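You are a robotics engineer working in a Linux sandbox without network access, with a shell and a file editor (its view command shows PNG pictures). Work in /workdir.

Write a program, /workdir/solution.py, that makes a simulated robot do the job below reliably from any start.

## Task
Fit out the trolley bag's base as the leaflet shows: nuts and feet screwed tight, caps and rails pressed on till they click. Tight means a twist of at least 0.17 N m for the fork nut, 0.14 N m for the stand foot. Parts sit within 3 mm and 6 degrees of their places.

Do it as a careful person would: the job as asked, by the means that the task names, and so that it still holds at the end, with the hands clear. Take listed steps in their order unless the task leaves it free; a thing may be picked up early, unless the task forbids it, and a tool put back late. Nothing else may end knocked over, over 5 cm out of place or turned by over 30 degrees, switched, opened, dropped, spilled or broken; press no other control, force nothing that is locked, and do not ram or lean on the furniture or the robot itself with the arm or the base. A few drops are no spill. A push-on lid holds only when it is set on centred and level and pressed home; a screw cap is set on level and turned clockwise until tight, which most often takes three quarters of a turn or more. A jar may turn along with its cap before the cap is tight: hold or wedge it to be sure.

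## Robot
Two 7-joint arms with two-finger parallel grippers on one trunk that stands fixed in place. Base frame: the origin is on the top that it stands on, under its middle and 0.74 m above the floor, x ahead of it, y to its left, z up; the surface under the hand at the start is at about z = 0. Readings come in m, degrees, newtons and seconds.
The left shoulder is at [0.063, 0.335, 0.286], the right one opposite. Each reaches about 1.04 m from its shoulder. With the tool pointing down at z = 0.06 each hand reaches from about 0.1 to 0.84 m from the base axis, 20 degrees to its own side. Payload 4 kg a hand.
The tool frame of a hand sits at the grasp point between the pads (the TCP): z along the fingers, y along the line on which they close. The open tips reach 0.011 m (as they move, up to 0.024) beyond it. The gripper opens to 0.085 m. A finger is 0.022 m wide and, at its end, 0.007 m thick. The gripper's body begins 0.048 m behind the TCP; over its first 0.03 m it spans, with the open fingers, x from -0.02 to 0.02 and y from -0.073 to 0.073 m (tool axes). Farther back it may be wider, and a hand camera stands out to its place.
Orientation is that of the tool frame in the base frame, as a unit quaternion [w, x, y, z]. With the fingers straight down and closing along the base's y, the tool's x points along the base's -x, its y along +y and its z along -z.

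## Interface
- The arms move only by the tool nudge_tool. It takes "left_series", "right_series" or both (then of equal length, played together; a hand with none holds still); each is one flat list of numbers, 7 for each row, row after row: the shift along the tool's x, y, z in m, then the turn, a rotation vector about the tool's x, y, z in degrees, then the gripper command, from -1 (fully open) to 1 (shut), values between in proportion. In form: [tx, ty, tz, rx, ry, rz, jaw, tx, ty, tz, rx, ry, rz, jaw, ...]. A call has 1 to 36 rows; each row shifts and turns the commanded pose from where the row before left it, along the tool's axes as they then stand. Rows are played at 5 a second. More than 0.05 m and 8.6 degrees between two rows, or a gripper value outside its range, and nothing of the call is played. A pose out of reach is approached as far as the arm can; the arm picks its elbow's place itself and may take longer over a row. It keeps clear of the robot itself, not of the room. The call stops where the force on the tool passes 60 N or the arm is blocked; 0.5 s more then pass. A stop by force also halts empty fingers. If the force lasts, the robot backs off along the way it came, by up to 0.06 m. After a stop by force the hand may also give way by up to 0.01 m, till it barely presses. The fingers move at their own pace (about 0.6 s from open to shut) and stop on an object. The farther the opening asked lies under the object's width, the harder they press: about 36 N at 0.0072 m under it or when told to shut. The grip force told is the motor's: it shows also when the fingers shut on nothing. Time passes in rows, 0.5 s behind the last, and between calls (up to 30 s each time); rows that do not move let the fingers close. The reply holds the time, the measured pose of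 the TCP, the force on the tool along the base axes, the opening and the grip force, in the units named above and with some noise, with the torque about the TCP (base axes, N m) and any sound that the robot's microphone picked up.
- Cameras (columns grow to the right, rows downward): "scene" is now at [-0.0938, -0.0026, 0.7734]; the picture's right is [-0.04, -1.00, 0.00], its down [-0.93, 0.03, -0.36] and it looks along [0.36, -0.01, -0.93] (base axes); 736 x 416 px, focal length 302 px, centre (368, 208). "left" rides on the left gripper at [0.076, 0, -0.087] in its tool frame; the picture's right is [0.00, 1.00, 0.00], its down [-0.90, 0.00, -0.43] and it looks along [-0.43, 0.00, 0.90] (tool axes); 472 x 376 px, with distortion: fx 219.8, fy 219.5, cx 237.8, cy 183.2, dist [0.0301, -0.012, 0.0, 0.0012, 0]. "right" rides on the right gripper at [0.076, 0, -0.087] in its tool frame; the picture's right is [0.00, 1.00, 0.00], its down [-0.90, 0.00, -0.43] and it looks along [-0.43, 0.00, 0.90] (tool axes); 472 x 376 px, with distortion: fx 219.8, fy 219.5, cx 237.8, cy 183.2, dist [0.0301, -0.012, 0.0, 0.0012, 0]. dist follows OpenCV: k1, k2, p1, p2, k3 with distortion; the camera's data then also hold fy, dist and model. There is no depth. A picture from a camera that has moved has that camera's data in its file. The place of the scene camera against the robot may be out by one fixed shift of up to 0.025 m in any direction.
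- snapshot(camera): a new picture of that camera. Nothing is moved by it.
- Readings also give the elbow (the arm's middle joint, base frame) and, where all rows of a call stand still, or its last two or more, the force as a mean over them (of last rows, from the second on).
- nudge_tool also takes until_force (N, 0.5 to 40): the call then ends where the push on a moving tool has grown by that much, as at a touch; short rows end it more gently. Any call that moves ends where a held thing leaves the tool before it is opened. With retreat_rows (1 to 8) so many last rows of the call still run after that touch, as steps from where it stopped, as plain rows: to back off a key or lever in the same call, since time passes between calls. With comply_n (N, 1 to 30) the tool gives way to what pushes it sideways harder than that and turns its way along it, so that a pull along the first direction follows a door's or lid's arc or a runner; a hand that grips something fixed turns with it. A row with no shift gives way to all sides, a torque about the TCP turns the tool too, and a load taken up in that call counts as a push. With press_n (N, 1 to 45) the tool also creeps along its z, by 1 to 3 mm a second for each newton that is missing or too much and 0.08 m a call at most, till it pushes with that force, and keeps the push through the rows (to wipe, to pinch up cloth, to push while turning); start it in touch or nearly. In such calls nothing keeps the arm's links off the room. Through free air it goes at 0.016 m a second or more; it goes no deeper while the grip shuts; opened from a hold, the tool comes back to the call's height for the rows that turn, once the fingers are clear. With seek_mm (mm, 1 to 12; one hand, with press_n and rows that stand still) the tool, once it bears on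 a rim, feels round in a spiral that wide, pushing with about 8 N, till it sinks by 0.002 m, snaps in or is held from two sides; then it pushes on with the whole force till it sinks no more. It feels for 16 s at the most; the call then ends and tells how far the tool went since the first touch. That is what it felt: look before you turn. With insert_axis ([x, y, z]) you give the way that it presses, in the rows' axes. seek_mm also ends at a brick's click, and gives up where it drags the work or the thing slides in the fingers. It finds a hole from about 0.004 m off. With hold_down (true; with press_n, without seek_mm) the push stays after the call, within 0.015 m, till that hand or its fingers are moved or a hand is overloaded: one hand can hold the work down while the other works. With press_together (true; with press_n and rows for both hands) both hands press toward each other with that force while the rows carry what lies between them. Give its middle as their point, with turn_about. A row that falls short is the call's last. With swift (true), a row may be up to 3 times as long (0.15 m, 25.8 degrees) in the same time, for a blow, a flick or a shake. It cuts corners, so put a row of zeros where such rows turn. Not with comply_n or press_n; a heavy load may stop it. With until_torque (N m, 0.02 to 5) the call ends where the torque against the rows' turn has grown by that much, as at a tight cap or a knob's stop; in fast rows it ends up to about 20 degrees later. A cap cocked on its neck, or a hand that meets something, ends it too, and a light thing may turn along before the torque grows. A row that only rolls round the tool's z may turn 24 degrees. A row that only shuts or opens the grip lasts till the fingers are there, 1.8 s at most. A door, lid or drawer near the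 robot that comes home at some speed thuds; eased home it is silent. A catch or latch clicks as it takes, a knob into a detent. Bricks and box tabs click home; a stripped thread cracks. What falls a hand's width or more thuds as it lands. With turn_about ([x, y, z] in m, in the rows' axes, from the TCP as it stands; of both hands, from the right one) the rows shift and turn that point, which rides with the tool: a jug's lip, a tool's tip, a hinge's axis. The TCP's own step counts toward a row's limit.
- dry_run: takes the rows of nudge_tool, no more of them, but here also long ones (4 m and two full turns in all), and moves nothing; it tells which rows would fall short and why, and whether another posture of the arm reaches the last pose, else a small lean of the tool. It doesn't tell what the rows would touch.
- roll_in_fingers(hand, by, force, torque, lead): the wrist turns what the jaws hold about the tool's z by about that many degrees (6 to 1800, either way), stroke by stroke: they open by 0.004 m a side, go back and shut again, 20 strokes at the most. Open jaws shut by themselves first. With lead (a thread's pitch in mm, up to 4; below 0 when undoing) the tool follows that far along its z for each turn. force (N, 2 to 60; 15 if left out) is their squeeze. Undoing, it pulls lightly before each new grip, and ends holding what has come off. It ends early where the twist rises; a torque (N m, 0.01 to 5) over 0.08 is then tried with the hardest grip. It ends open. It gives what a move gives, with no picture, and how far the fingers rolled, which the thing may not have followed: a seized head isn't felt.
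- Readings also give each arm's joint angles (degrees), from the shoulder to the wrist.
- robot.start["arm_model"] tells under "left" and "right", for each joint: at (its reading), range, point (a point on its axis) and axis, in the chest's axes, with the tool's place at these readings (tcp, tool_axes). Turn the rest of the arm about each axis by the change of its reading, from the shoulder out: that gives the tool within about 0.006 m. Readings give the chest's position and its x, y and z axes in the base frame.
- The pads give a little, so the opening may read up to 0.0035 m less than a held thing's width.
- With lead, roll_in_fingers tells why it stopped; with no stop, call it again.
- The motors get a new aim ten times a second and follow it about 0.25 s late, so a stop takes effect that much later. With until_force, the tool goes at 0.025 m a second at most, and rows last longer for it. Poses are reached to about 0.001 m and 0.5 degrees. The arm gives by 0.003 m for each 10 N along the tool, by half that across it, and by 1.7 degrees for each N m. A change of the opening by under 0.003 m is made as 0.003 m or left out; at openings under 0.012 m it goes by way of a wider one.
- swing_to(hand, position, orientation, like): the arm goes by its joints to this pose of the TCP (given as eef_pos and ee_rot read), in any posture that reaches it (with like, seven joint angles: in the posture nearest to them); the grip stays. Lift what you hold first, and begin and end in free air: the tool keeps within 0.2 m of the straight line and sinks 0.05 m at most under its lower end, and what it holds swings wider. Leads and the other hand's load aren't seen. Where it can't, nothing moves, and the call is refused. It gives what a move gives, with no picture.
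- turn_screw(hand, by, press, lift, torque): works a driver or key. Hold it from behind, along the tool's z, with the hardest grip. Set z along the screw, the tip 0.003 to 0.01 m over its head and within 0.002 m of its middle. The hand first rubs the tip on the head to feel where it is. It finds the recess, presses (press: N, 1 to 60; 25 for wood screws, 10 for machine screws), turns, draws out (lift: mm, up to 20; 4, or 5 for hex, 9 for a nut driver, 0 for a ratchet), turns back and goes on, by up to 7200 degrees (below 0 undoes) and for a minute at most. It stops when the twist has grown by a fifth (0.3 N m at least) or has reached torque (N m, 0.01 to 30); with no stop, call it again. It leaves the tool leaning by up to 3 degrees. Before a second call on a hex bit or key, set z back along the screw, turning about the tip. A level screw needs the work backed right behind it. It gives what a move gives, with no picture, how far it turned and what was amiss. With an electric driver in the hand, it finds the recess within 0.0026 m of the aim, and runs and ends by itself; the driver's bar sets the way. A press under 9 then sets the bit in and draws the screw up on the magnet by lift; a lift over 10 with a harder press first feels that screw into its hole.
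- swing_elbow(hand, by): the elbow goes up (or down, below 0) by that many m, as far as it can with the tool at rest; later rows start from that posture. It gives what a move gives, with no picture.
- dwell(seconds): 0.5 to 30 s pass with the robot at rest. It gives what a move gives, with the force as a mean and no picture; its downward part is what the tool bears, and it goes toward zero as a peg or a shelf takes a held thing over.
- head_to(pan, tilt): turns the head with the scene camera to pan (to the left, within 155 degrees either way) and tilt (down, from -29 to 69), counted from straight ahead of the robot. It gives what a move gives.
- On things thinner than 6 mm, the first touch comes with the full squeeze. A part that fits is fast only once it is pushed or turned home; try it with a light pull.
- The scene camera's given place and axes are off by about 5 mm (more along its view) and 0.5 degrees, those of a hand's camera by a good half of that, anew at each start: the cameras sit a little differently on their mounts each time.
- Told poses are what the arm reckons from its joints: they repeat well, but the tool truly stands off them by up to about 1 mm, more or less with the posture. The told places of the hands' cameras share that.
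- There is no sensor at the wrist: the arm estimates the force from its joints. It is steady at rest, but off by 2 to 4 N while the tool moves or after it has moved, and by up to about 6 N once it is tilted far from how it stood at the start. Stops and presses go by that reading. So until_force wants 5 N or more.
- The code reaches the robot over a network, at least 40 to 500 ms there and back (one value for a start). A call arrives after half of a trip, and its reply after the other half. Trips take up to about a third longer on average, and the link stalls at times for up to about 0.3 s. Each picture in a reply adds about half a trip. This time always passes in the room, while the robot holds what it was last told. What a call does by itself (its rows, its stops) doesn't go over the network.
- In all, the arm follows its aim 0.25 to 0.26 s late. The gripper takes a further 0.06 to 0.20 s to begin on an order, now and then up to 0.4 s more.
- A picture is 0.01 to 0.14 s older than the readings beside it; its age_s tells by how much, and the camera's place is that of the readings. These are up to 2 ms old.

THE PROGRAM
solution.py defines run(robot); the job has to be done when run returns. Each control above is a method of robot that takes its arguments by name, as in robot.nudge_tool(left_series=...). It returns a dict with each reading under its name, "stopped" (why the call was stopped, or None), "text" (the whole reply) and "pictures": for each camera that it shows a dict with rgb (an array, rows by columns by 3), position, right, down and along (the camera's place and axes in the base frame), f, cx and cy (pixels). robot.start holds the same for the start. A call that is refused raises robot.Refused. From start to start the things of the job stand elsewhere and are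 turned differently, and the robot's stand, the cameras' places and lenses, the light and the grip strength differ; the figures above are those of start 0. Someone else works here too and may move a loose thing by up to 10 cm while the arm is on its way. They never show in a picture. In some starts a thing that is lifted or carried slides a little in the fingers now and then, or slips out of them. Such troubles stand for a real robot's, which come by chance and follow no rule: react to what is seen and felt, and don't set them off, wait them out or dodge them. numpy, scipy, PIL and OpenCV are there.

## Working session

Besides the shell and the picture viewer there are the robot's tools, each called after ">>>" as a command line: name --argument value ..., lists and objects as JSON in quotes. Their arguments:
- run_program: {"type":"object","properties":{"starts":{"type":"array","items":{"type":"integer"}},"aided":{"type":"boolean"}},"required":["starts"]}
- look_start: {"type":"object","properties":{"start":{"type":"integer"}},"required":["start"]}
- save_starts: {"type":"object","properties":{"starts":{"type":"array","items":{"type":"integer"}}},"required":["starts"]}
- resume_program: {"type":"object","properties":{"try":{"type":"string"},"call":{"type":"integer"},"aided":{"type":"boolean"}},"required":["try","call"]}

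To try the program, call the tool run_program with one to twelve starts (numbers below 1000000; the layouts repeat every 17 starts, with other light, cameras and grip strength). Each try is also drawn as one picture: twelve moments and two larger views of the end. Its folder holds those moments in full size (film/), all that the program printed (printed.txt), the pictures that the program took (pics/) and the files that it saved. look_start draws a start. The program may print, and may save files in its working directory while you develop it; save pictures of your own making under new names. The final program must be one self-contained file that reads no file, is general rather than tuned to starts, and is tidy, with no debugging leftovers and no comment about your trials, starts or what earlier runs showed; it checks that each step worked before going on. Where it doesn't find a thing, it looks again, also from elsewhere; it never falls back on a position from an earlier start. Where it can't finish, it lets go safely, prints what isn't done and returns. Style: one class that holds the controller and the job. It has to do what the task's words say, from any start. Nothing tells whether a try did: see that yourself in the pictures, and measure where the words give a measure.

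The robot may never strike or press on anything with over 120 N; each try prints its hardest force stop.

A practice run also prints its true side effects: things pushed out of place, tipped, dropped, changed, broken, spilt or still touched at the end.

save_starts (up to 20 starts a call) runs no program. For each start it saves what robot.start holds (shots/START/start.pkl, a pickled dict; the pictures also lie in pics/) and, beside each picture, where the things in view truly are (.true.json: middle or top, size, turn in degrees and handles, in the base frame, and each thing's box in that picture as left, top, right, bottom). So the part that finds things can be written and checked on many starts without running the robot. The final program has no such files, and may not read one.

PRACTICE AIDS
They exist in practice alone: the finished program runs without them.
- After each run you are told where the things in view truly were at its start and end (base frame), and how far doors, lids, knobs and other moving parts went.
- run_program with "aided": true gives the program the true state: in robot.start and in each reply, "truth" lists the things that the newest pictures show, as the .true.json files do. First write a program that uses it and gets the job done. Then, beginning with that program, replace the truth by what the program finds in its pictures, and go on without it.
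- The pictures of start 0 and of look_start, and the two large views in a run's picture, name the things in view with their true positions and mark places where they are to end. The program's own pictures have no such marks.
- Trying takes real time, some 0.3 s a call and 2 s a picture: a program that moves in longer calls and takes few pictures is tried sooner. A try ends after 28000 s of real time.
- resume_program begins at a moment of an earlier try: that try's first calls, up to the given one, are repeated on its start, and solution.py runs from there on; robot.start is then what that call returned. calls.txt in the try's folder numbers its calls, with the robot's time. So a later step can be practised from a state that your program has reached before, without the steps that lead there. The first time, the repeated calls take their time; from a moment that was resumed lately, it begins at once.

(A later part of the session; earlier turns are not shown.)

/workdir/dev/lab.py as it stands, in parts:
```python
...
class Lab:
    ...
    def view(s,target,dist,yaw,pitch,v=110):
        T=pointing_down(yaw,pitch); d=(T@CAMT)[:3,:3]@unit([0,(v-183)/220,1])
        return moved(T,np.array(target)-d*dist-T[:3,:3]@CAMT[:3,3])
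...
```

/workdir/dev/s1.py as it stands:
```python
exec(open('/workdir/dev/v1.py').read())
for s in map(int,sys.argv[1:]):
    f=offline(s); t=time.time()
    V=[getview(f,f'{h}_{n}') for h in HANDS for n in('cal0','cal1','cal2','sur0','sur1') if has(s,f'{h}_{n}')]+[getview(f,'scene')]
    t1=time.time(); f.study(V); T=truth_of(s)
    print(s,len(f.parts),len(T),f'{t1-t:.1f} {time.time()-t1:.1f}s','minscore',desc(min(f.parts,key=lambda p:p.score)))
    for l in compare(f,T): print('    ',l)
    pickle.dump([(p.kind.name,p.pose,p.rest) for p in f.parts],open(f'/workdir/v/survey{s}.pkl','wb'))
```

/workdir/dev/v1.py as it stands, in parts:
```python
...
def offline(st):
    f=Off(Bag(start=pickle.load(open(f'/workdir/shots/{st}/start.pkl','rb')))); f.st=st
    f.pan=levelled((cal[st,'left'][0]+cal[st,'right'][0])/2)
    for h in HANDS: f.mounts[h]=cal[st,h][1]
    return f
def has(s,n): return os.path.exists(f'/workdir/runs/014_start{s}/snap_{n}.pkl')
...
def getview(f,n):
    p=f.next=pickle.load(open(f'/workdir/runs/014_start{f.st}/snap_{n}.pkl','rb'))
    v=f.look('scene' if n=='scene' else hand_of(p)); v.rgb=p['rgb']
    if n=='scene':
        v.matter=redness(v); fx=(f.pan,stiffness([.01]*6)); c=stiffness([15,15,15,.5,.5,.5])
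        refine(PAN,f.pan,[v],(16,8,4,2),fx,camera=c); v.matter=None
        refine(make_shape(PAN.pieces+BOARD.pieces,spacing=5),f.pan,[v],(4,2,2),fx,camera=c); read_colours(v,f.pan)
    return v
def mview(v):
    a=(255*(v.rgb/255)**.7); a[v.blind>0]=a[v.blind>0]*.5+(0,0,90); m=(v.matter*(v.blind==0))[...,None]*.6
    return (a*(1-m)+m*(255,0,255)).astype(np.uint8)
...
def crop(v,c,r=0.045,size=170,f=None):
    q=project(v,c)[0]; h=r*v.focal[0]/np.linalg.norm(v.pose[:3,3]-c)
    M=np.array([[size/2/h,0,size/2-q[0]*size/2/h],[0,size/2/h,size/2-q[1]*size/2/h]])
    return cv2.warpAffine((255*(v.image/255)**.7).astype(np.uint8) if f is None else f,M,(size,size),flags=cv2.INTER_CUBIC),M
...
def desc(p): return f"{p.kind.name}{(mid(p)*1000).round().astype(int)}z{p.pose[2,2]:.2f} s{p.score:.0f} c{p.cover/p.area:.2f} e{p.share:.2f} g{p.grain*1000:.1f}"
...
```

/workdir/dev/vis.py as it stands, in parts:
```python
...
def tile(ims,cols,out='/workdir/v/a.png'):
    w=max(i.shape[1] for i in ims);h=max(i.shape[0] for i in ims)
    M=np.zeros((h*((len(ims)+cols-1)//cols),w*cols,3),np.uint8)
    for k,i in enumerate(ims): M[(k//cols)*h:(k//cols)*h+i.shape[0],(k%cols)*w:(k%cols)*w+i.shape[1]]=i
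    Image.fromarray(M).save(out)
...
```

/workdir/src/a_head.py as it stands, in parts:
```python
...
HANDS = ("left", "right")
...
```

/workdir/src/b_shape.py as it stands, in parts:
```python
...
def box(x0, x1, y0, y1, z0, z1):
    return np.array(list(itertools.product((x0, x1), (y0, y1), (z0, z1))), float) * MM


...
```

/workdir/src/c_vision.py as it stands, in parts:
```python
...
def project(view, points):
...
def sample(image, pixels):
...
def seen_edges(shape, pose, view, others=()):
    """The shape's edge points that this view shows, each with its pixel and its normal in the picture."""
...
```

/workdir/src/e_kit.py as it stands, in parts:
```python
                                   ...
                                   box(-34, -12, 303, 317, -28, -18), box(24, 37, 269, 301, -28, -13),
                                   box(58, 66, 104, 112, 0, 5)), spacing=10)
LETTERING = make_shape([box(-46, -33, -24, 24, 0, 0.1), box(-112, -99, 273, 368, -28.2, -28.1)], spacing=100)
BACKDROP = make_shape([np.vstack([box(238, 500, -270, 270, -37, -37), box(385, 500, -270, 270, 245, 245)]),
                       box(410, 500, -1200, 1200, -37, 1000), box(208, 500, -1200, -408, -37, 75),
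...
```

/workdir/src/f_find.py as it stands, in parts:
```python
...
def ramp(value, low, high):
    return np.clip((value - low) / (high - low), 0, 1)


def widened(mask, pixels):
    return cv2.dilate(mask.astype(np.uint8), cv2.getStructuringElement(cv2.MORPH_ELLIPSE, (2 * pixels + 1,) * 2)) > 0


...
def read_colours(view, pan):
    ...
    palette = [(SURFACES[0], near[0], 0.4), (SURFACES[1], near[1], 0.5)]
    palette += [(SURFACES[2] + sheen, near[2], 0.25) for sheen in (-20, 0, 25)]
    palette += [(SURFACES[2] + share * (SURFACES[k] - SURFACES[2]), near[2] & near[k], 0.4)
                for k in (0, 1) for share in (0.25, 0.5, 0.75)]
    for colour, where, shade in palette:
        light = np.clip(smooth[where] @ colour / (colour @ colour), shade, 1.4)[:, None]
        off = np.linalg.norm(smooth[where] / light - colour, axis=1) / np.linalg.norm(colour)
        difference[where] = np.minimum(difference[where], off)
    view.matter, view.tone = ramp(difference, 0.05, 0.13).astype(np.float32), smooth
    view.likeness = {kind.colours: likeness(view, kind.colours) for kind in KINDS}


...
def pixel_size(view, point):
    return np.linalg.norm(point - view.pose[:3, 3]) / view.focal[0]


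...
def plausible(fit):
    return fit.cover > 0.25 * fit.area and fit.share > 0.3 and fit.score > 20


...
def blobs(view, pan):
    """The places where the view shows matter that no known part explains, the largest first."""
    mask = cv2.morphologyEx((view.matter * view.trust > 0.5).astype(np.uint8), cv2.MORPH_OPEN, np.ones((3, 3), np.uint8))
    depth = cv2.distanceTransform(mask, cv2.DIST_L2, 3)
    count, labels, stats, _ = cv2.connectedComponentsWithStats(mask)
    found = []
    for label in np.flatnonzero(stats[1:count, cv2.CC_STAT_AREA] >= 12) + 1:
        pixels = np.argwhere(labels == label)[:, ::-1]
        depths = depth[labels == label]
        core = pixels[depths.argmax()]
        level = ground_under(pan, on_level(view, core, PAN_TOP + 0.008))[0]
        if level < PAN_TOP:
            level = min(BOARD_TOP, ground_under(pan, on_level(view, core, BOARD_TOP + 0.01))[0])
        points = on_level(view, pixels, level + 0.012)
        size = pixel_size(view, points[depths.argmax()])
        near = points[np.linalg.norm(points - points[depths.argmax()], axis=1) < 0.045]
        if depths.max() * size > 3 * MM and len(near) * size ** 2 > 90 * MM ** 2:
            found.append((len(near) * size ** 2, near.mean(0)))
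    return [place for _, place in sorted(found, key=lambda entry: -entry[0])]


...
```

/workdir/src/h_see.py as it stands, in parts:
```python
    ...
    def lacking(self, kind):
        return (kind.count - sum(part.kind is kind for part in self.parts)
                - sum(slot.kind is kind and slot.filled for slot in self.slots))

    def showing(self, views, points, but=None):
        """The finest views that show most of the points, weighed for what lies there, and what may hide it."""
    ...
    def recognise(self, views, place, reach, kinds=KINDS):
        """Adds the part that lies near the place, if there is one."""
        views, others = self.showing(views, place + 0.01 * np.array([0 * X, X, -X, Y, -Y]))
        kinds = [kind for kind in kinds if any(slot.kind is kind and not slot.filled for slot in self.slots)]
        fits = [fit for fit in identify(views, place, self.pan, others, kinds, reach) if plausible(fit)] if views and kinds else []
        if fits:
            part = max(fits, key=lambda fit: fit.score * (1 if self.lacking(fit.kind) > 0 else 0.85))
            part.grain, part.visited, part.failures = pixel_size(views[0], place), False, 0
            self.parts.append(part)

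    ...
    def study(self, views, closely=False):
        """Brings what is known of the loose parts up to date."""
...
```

View /workdir/v/a.png

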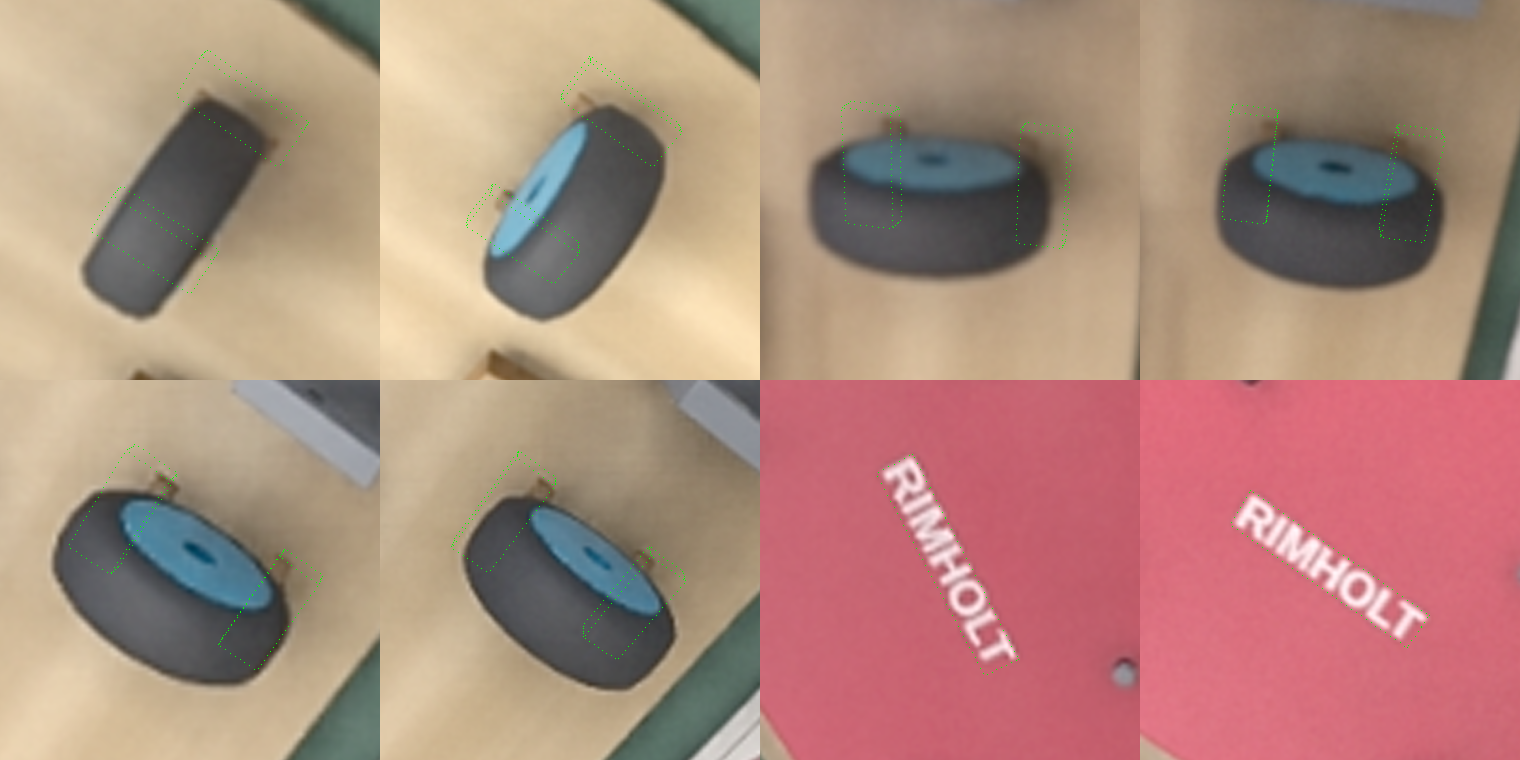

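```bash
cd /workdir && python3 - <<'EOF'
p='src/e_kit.py'; s=open(p).read()
s=s.replace("box(58, 66, 104, 112, 0, 5)), spacing=10)","box(145, 151, 152, 178, -28, -22), box(179, 185, 152, 178, -28, -22),\n                                   box(58, 66, 104, 112, 0, 5)), spacing=10)")
s=s.replace("box(-46, -33, -24, 24, 0, 0.1)","box(-35, -25, -28, 28, 0, 0.1)")
s=s.replace("box(238, 500, -270, 270, -37, -37), box(385, 500, -270, 270, 245, 245)","box(238, 500, -285, 285, -37, -37), box(385, 500, -285, 285, 245, 245)")
open(p,'w').write(s)
p='src/f_find.py'; s=open(p).read()
s=s.replace('''    count, labels, stats, _ = cv2.connectedComponentsWithStats(mask)
    found = []
    for label in np.flatnonzero(stats[1:count, cv2.CC_STAT_AREA] >= 12) + 1:
''','''    count, labels = cv2.connectedComponents(mask)
    inland = ~widened(np.pad(view.blind[1:-1, 1:-1], 1, constant_values=1), 7)
    found = []
    for label in np.flatnonzero(np.bincount(labels[inland], minlength=count)[1:] >= 12) + 1:
''')
s=s.replace("return fit.cover > 0.25 * fit.area and fit.share > 0.3 and fit.score > 20","return fit.cover > 0.4 * fit.area and fit.share > 0.42 and fit.score > 60")
open(p,'w').write(s)
EOF
sed -i "s/,'minscore',desc(min(f.parts,key=lambda p:p.score)))/,'min',*[f'{min(g(p) for p in f.parts):.2f}' for g in (lambda p:p.score,lambda p:p.cover\/p.area,lambda p:p.share)])/" dev/s1.py
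export OMP_NUM_THREADS=1 OPENBLAS_NUM_THREADS=1; python3 dev/s1.py 2 3 4 5 6 8 > v/o1.txt 2>&1 & python3 dev/s1.py 10 11 12 13 15 16 > v/o2.txt 2>&1; wait; cat v/o1.txt v/o2.txt
```

```text
2 16 16 1.7 17.7s min 327.04 0.41 0.48
     MISS axle pin [0.321, -0.367, 0.027] T90
     MISS stand foot [0.295, 0.364, 0.016] T93
     EXTRA axle pin[298 371   7]z-0.07 s327 c0.64 e0.50 g1.6
     EXTRA handle cap[ 109 -403    5]z1.00 s350 c0.61 e0.63 g1.9
3 18 17 1.5 27.5s min 173.68 0.40 0.44
     MISS axle pin [0.32, 0.508, 0.027] T90
     MISS wheel fork [0.345, -0.241, 0.024] T0
     MISS skid rail [0.522, 0.605, 0.009] T90
     EXTRA axle pin[319 508  17]z0.00 s255 c0.41 e0.53 g1.5
     EXTRA wheel fork[537 608  19]z0.00 s544 c0.43 e0.55 g1.6
     EXTRA stand foot[ 337 -236   15]z-0.05 s638 c0.45 e0.44 g1.7
     EXTRA fork nut[ 384 -237   13]z0.00 s174 c0.41 e0.51 g1.6
4 15 17 1.9 27.9s min 486.66 0.41 0.62
     MISS axle pin [0.27, 0.458, 0.027] T90
     MISS axle pin [0.271, -0.117, 0.027] T90
5 15 16 2.8 28.0s min 345.11 0.45 0.50
     MISS axle pin [0.32, 0.308, 0.027] T90
     MISS axle pin [0.32, -0.268, 0.027] T90
     MISS fork nut [0.166, 0.402, 0.012] T44
     EXTRA handle cap[ 181 -327   16]z1.00 s560 c0.69 e0.65 g1.7
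     EXTRA handle cap[169 400   9]z-0.11 s345 c0.48 e0.50 g1.7
6 15 16 1.4 19.5s min 452.23 0.45 0.64
     MISS axle pin [0.32, 0.308, 0.027] T90
     MISS axle pin [0.321, -0.267, 0.027] T90
     EXTRA handle cap[ 200 -399    7]z1.00 s533 c0.73 e0.67 g1.7
8 17 17 1.3 16.4s min 122.88 0.44 0.43
     MISS grab handle [0.377, -0.271, 0.025] T7
     MISS axle pin [0.32, 0.408, 0.027] T90
     MISS axle pin [0.32, -0.168, 0.027] T90
     EXTRA grab handle[103 369   5]z-0.02 s444 c0.83 e0.73 g1.5
     EXTRA skid rail[129 365   7]z-0.12 s123 c0.44 e0.43 g1.4
     EXTRA skid rail[ 372 -256   18]z-1.00 s1418 c0.62 e0.50 g1.5
10 15 16 2.0 26.3s min 266.54 0.50 0.42
     MISS axle pin [0.32, 0.308, 0.027] T90
     MISS axle pin [0.321, -0.267, 0.027] T90
     MISS skid rail [0.351, 0.406, 0.017] T10
     MISS axle cap [0.267, -0.29, 0.026] T90
     EXTRA fork nut[353 386  20]z0.79 s311 c0.50 e0.42 g1.5
     EXTRA fork nut[349 414  13]z0.01 s267 c0.54 e0.49 g1.6
     EXTRA handle cap[  60 -248    7]z1.00 s520 c0.69 e0.65 g1.6
11 13 16 2.7 22.1s min 686.52 0.44 0.60
     MISS axle pin [0.27, 0.358, 0.027] T90
     MISS axle pin [0.271, -0.217, 0.027] T90
     MISS stand foot [-0.001, 0.425, 0.031] T0
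     MISS stand foot [0.02, -0.127, 0.031] T0
     EXTRA handle cap[ 177 -283   16]z1.00 s717 c0.66 e0.75 g1.6
12 13 17 1.5 34.4s min 421.73 0.43 0.48
     MISS axle pin [0.27, 0.358, 0.027] T90
     MISS wheel fork [0.329, -0.342, 0.029] T18
     MISS fork nut [0.017, 0.41, 0.008] T0
     MISS skid rail [0.458, 0.449, 0.017] T11
13 14 16 1.6 21.6s min 485.76 0.52 0.69
     MISS axle pin [0.32, 0.208, 0.027] T90
     MISS axle pin [0.321, -0.367, 0.027] T90
     MISS skid rail [0.342, 0.325, 0.009] T90
     EXTRA handle cap[ 136 -430    7]z1.00 s486 c0.71 e0.73 g1.8
15 15 17 1.6 17.2s min 459.06 0.42 0.63
     MISS axle pin [0.27, 0.358, 0.027] T90
     MISS axle pin [0.271, -0.217, 0.027] T90
16 17 17 1.3 12.3s min 169.90 0.41 0.59
     MISS fork nut [0.172, 0.459, 0.012] T53
     EXTRA handle cap[173 457  12]z0.08 s170 c0.69 e0.59 g1.7
```

```bash
cd /workdir && cat > dev/s3.py <<'EOF'
exec(open('/workdir/dev/v1.py').read())
ims=[]
ident=identify
for s,c in eval(sys.argv[1]):
    f=offline(s); c=np.array(c)
    V=[getview(f,f'{h}_{n}') for h in HANDS for n in('cal0','cal1','cal2','sur0','sur1') if has(s,f'{h}_{n}')]+[getview(f,'scene')]
    n=[0]
    def identify(views,place,*a):
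        F=ident(views,place,*a)
        if np.linalg.norm((place-c)[:2])<0.06 and n[0]<1:
            n[0]+=1; F.sort(key=lambda g:-g.score)
            for g in F: g.grain=pixel_size(views[0],place)
            print(s,c,place,len(views)); [print('    ',desc(g)) for g in F[:4]]
            for v in (views*3)[:3]:
                im,M=crop(v,c,0.08,250,mview(v) if 0 else None)
                for q in (seen_edges(F[0].kind.shape,F[0].pose,v).pixels if F else np.zeros((0,2)))@M[:,:2].T+M[:,2]: cv2.circle(im,tuple(q.round().astype(int)),0,(0,255,0),-1)
                q=project(v,place)[0]@M[:,:2].T+M[:,2]; cv2.circle(im,tuple(q.round().astype(int)),3,(255,0,0),-1)
                im[cv2.warpAffine(v.blind,M,(250,250))>0,2]=200
                ims.append(im)
        return F
    f.study(V)
tile(ims,6,sys.argv[2])
EOF
sed -i 's/return fit.cover > 0.4 \* fit.area and fit.share > 0.42 and fit.score > 60/return fit.cover > (0.2 if fit.kind.colours == "shiny" else 0.35) * fit.area and fit.share > 0.42 and fit.score > 60/' src/f_find.py
export OMP_NUM_THREADS=1 OPENBLAS_NUM_THREADS=1; python3 dev/s3.py "[(2,(.295,.364,.016)),(3,(.345,-.241,.024)),(3,(.522,.605,.009)),(8,(.377,-.271,.025))]" v/a.png > v/o1.txt 2>&1 & python3 dev/s3.py "[(10,(.351,.406,.017)),(12,(.329,-.342,.029)),(12,(.458,.449,.017)),(13,(.342,.325,.009))]" v/b.png > v/o2.txt 2>&1; wait; cat v/o1.txt v/o2.txt; python3 -c "
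from PIL import Image; import numpy as np
Image.fromarray(np.vstack([np.array(Image.open('v/a.png')),np.array(Image.open('v/b.png'))])).save('v/a.png')"
```

```text
2 [0.295 0.364 0.016] [0.293 0.364 0.012] 2
     stand foot[295 365  16]z-0.05 s809 c0.28 e0.69 g1.6
     stand foot[293 363  16]z-0.05 s456 c0.25 e0.51 g1.6
     stand foot[294 363  16]z0.16 s417 c0.25 e0.57 g1.6
     axle pin[298 371   7]z-0.07 s327 c0.64 e0.50 g1.6
3 [ 0.345 -0.241  0.024] [ 0.326 -0.25   0.012] 2
     wheel fork[ 344 -242   24]z1.00 s2362 c0.31 e0.71 g1.7
     stand foot[ 337 -236   15]z-0.05 s638 c0.45 e0.44 g1.7
     stand foot[ 341 -241   16]z-0.05 s548 c0.53 e0.31 g1.7
     stand foot[ 338 -236   17]z-0.13 s503 c0.45 e0.44 g1.7
3 [0.522 0.605 0.009] [0.519 0.588 0.012] 1
     skid rail[521 606   9]z-1.00 s558 c0.54 e0.42 g1.6
     wheel fork[537 608  19]z0.00 s544 c0.43 e0.55 g1.6
     skid rail[521 606   9]z0.00 s540 c0.55 e0.41 g1.6
     skid rail[521 606   9]z-0.00 s506 c0.55 e0.37 g1.6
8 [ 0.377 -0.271  0.025] [ 0.371 -0.24   0.021] 3
     grab handle[ 376 -271   24]z0.99 s2324 c0.39 e0.67 g1.5
     skid rail[ 372 -256   18]z-1.00 s1418 c0.62 e0.50 g1.5
     skid rail[ 372 -257   23]z-0.98 s1315 c0.55 e0.55 g1.5
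     skid rail[ 372 -256   19]z0.00 s1266 c0.63 e0.47 g1.5
10 [0.351 0.406 0.017] [0.353 0.387 0.021] 3
     skid rail[351 406  16]z0.98 s1765 c0.34 e0.80 g1.5
     skid rail[352 401  16]z0.04 s1390 c0.36 e0.69 g1.5
     skid rail[353 402  16]z-0.98 s1383 c0.33 e0.67 g1.5
     skid rail[353 400  16]z-0.02 s1314 c0.35 e0.64 g1.5
12 [ 0.329 -0.342  0.029] [ 0.349 -0.335  0.012] 3
     stand foot[ 353 -340   19]z-0.18 s618 c0.33 e0.39 g1.6
     stand foot[ 347 -324   31]z-1.00 s553 c0.31 e0.46 g1.6
     stand foot[ 353 -341   18]z-0.25 s517 c0.34 e0.41 g1.6
     stand foot[ 348 -323   32]z-1.00 s512 c0.32 e0.38 g1.6
12 [0.458 0.449 0.017] [0.466 0.449 0.012] 2
     skid rail[457 448  18]z0.98 s687 c0.22 e0.76 g2.6
     skid rail[458 447  18]z0.05 s460 c0.15 e0.62 g2.6
     skid rail[456 447  18]z-0.05 s442 c0.18 e0.60 g2.6
     skid rail[454 449  18]z-0.98 s432 c0.21 e0.59 g2.6
13 [0.342 0.325 0.009] [0.354 0.317 0.012] 3
     skid rail[342 325   8]z-0.00 s1770 c0.38 e0.76 g1.5
     skid rail[343 325   8]z0.00 s1383 c0.37 e0.65 g1.5
     skid rail[342 325   8]z-1.00 s1322 c0.33 e0.63 g1.5
     skid rail[342 325   8]z1.00 s1301 c0.34 e0.62 g1.5
```

View /workdir/v/a.png

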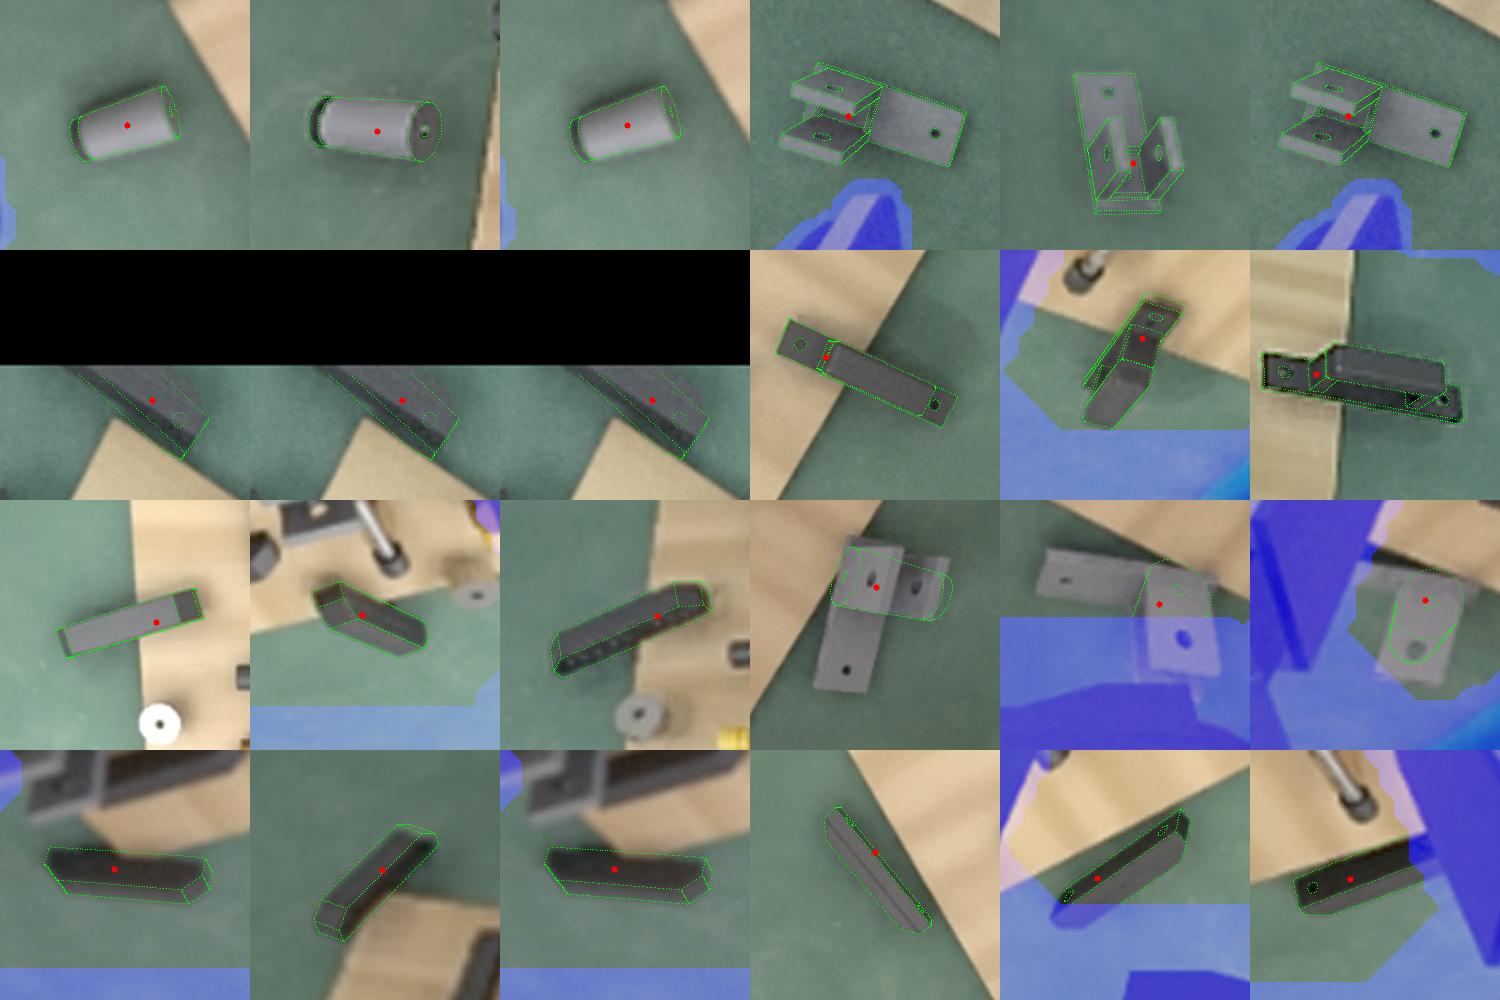

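```bash
cd /workdir && cat > dev/s2.py <<'EOF'
exec(open('/workdir/dev/v1.py').read())
ims=[]
for s,p in [(2,(.295,.364,.016)),(3,(.345,-.241,.024)),(10,(.351,.406,.017)),(12,(.329,-.342,.029)),(12,(.458,.449,.017)),(13,(.342,.325,.009))]:
    f=offline(s); p=np.array(p)
    V=[getview(f,f'{h}_{n}') for h in HANDS for n in('cal0','cal1','cal2','sur0','sur1') if has(s,f'{h}_{n}')]+[getview(f,'scene')]
    W,_=f.showing(V,p+0.01*np.array([0*X,X,-X,Y,-Y]))
    for v in W[:2]:
        q=project(v,p); print(s,sample(v.tone,q).round(),sample(v.image,q).round(),sample(v.matter,q), 'mat',sample(v.tone,project(v,p*(1,1,0)+(-.045,0.02*np.sign(p[1]),0))).round())
        ims+=[crop(v,p,0.07,190,np.clip(v.tone*1.3,0,255).astype(np.uint8))[0],crop(v,p,0.07,190,np.repeat(v.matter[...,None]*255,3,2).astype(np.uint8))[0]]
tile(ims,8)
EOF
python3 dev/s2.py
```

```text
2 [[112. 115. 122.]] [[117. 116. 121.]] [0.805] mat [[ 80. 109.  95.]]
2 [[130. 137. 147.]] [[119. 120. 125.]] [0.837] mat [[ 78. 110.  95.]]
3 [[79. 80. 88.]] [[65. 68. 73.]] [0.919] mat [[ 95. 101. 107.]]
3 [[101. 104. 111.]] [[84. 87. 91.]] [0.802] mat [[70. 86. 82.]]
10 [[89. 88. 95.]] [[107. 107. 111.]] [0.963] mat [[ 84. 112.  98.]]
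10 [[57. 57. 58.]] [[59. 59. 58.]] [0.904] mat [[122. 121. 111.]]
12 [[88. 91. 97.]] [[74. 71. 75.]] [0.82] mat [[58. 76. 69.]]
12 [[ 80. 112.  97.]] [[71. 89. 76.]] [0.] mat [[52. 46. 42.]]
12 [[31. 31. 29.]] [[29. 27. 26.]] [1.] mat [[104. 112.  89.]]
12 [[45. 44. 45.]] [[40. 38. 37.]] [0.924] mat [[68. 94. 82.]]
13 [[68. 68. 70.]] [[71. 69. 68.]] [0.93] mat [[71. 95. 82.]]
13 [[48. 51. 51.]] [[60. 59. 57.]] [0.688] mat [[64. 91. 77.]]
```

View /workdir/v/a.png

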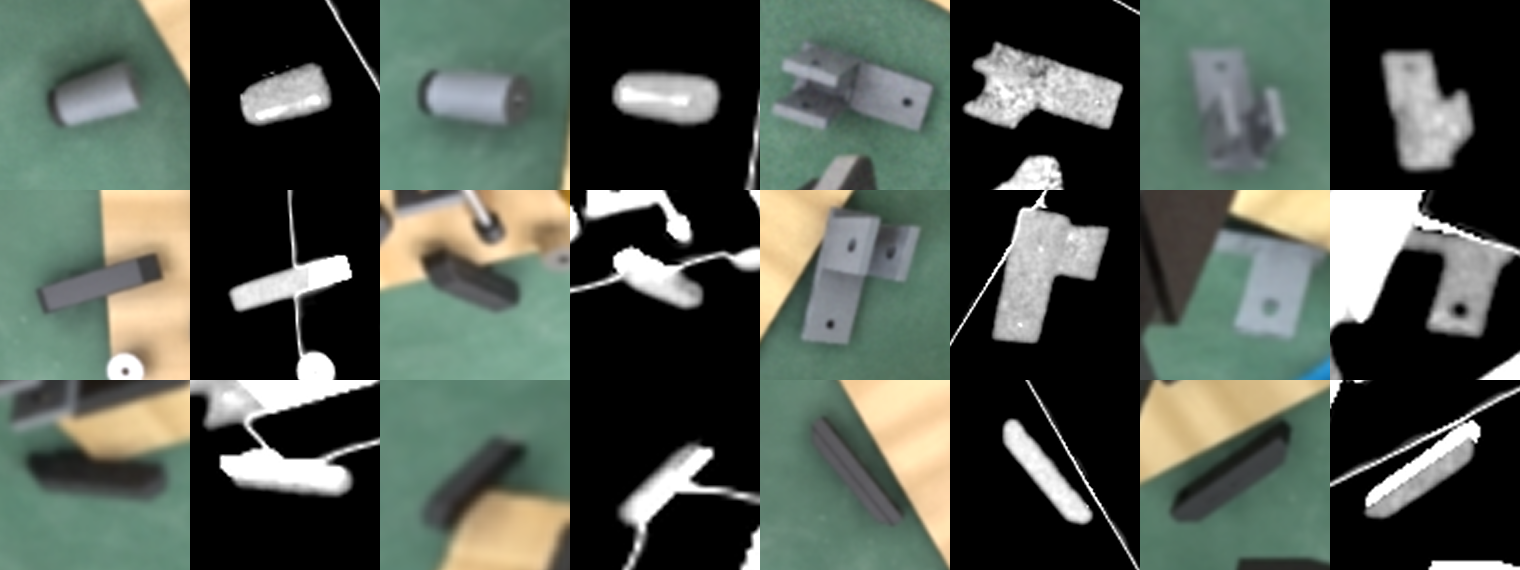

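```bash
cd /workdir && python3 - <<'EOF'
p='src/f_find.py'; s=open(p).read()
s=s.replace("ramp(difference, 0.05, 0.13)","ramp(difference, 0.045, 0.105)")
s=s.replace('return fit.cover > (0.2 if fit.kind.colours == "shiny" else 0.35) * fit.area and fit.share > 0.42 and fit.score > 60','return fit.cover > max(0.15, 0.85 - fit.share) * fit.area and fit.share > 0.35 and fit.score > 60')
open(p,'w').write(s)
p='src/h_see.py'; s=open(p).read()
s=s.replace('''        fits = [fit for fit in identify(views, place, self.pan, others, kinds, reach) if plausible(fit)] if views and kinds else []
        if fits:
            part = max(fits, key=lambda fit: fit.score * (1 if self.lacking(fit.kind) > 0 else 0.85))
''','''        fits = identify(views, place, self.pan, others, kinds, reach) if views and kinds else []
        part = max(fits, key=lambda fit: fit.score * (1 if self.lacking(fit.kind) > 0 else 0.85), default=None)
        if part and plausible(part):
''')
open(p,'w').write(s)
EOF
export OMP_NUM_THREADS=1 OPENBLAS_NUM_THREADS=1; python3 dev/s1.py 2 3 4 5 6 8 > v/o1.txt 2>&1 & python3 dev/s1.py 10 11 12 13 15 16 > v/o2.txt 2>&1; wait; cat v/o1.txt v/o2.txt
```

```text
2 17 16 2.2 17.2s min 378.88 0.40 0.49
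     EXTRA handle cap[ 109 -403    5]z1.00 s379 c0.72 e0.63 g1.9
3 17 17 1.6 16.1s min 523.73 0.42 0.55
4 18 17 1.8 12.4s min 389.29 0.35 0.52
     EXTRA axle pin[  1 319  32]z1.00 s389 c0.68 e0.52 g1.9
5 17 16 1.5 13.1s min 449.33 0.37 0.56
     EXTRA handle cap[ 181 -327   16]z1.00 s592 c0.76 e0.65 g1.7
6 17 16 1.4 16.2s min 458.21 0.39 0.65
     EXTRA handle cap[ 200 -399    7]z1.00 s570 c0.83 e0.68 g1.7
8 18 17 3.4 22.5s min 387.90 0.39 0.59
     EXTRA grab handle[103 369   5]z-0.02 s453 c0.85 e0.74 g1.5
10 16 16 3.1 22.3s min 493.53 0.38 0.59
     MISS axle cap [0.267, -0.29, 0.026] T90
     EXTRA handle cap[  60 -248    7]z1.00 s546 c0.76 e0.65 g1.6
11 17 16 1.5 15.9s min 422.73 0.28 0.58
     EXTRA handle cap[ 177 -283   16]z1.00 s764 c0.75 e0.75 g1.6
12 17 17 1.7 25.9s min 147.81 0.35 0.49
     MISS fork nut [0.017, 0.41, 0.008] T0
     EXTRA axle pin[ 130 -156    7]z-0.16 s148 c0.39 e0.49 g1.5
13 17 16 1.5 16.7s min 510.97 0.34 0.66
     EXTRA handle cap[ 136 -430    7]z1.00 s511 c0.81 e0.73 g1.8
15 17 17 1.5 15.0s min 294.09 0.38 0.54
16 17 17 2.4 14.5s min 230.75 0.47 0.63
     MISS fork nut [0.172, 0.459, 0.012] T53
     EXTRA handle cap[173 456  13]z0.21 s231 c0.81 e0.72 g1.7
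```

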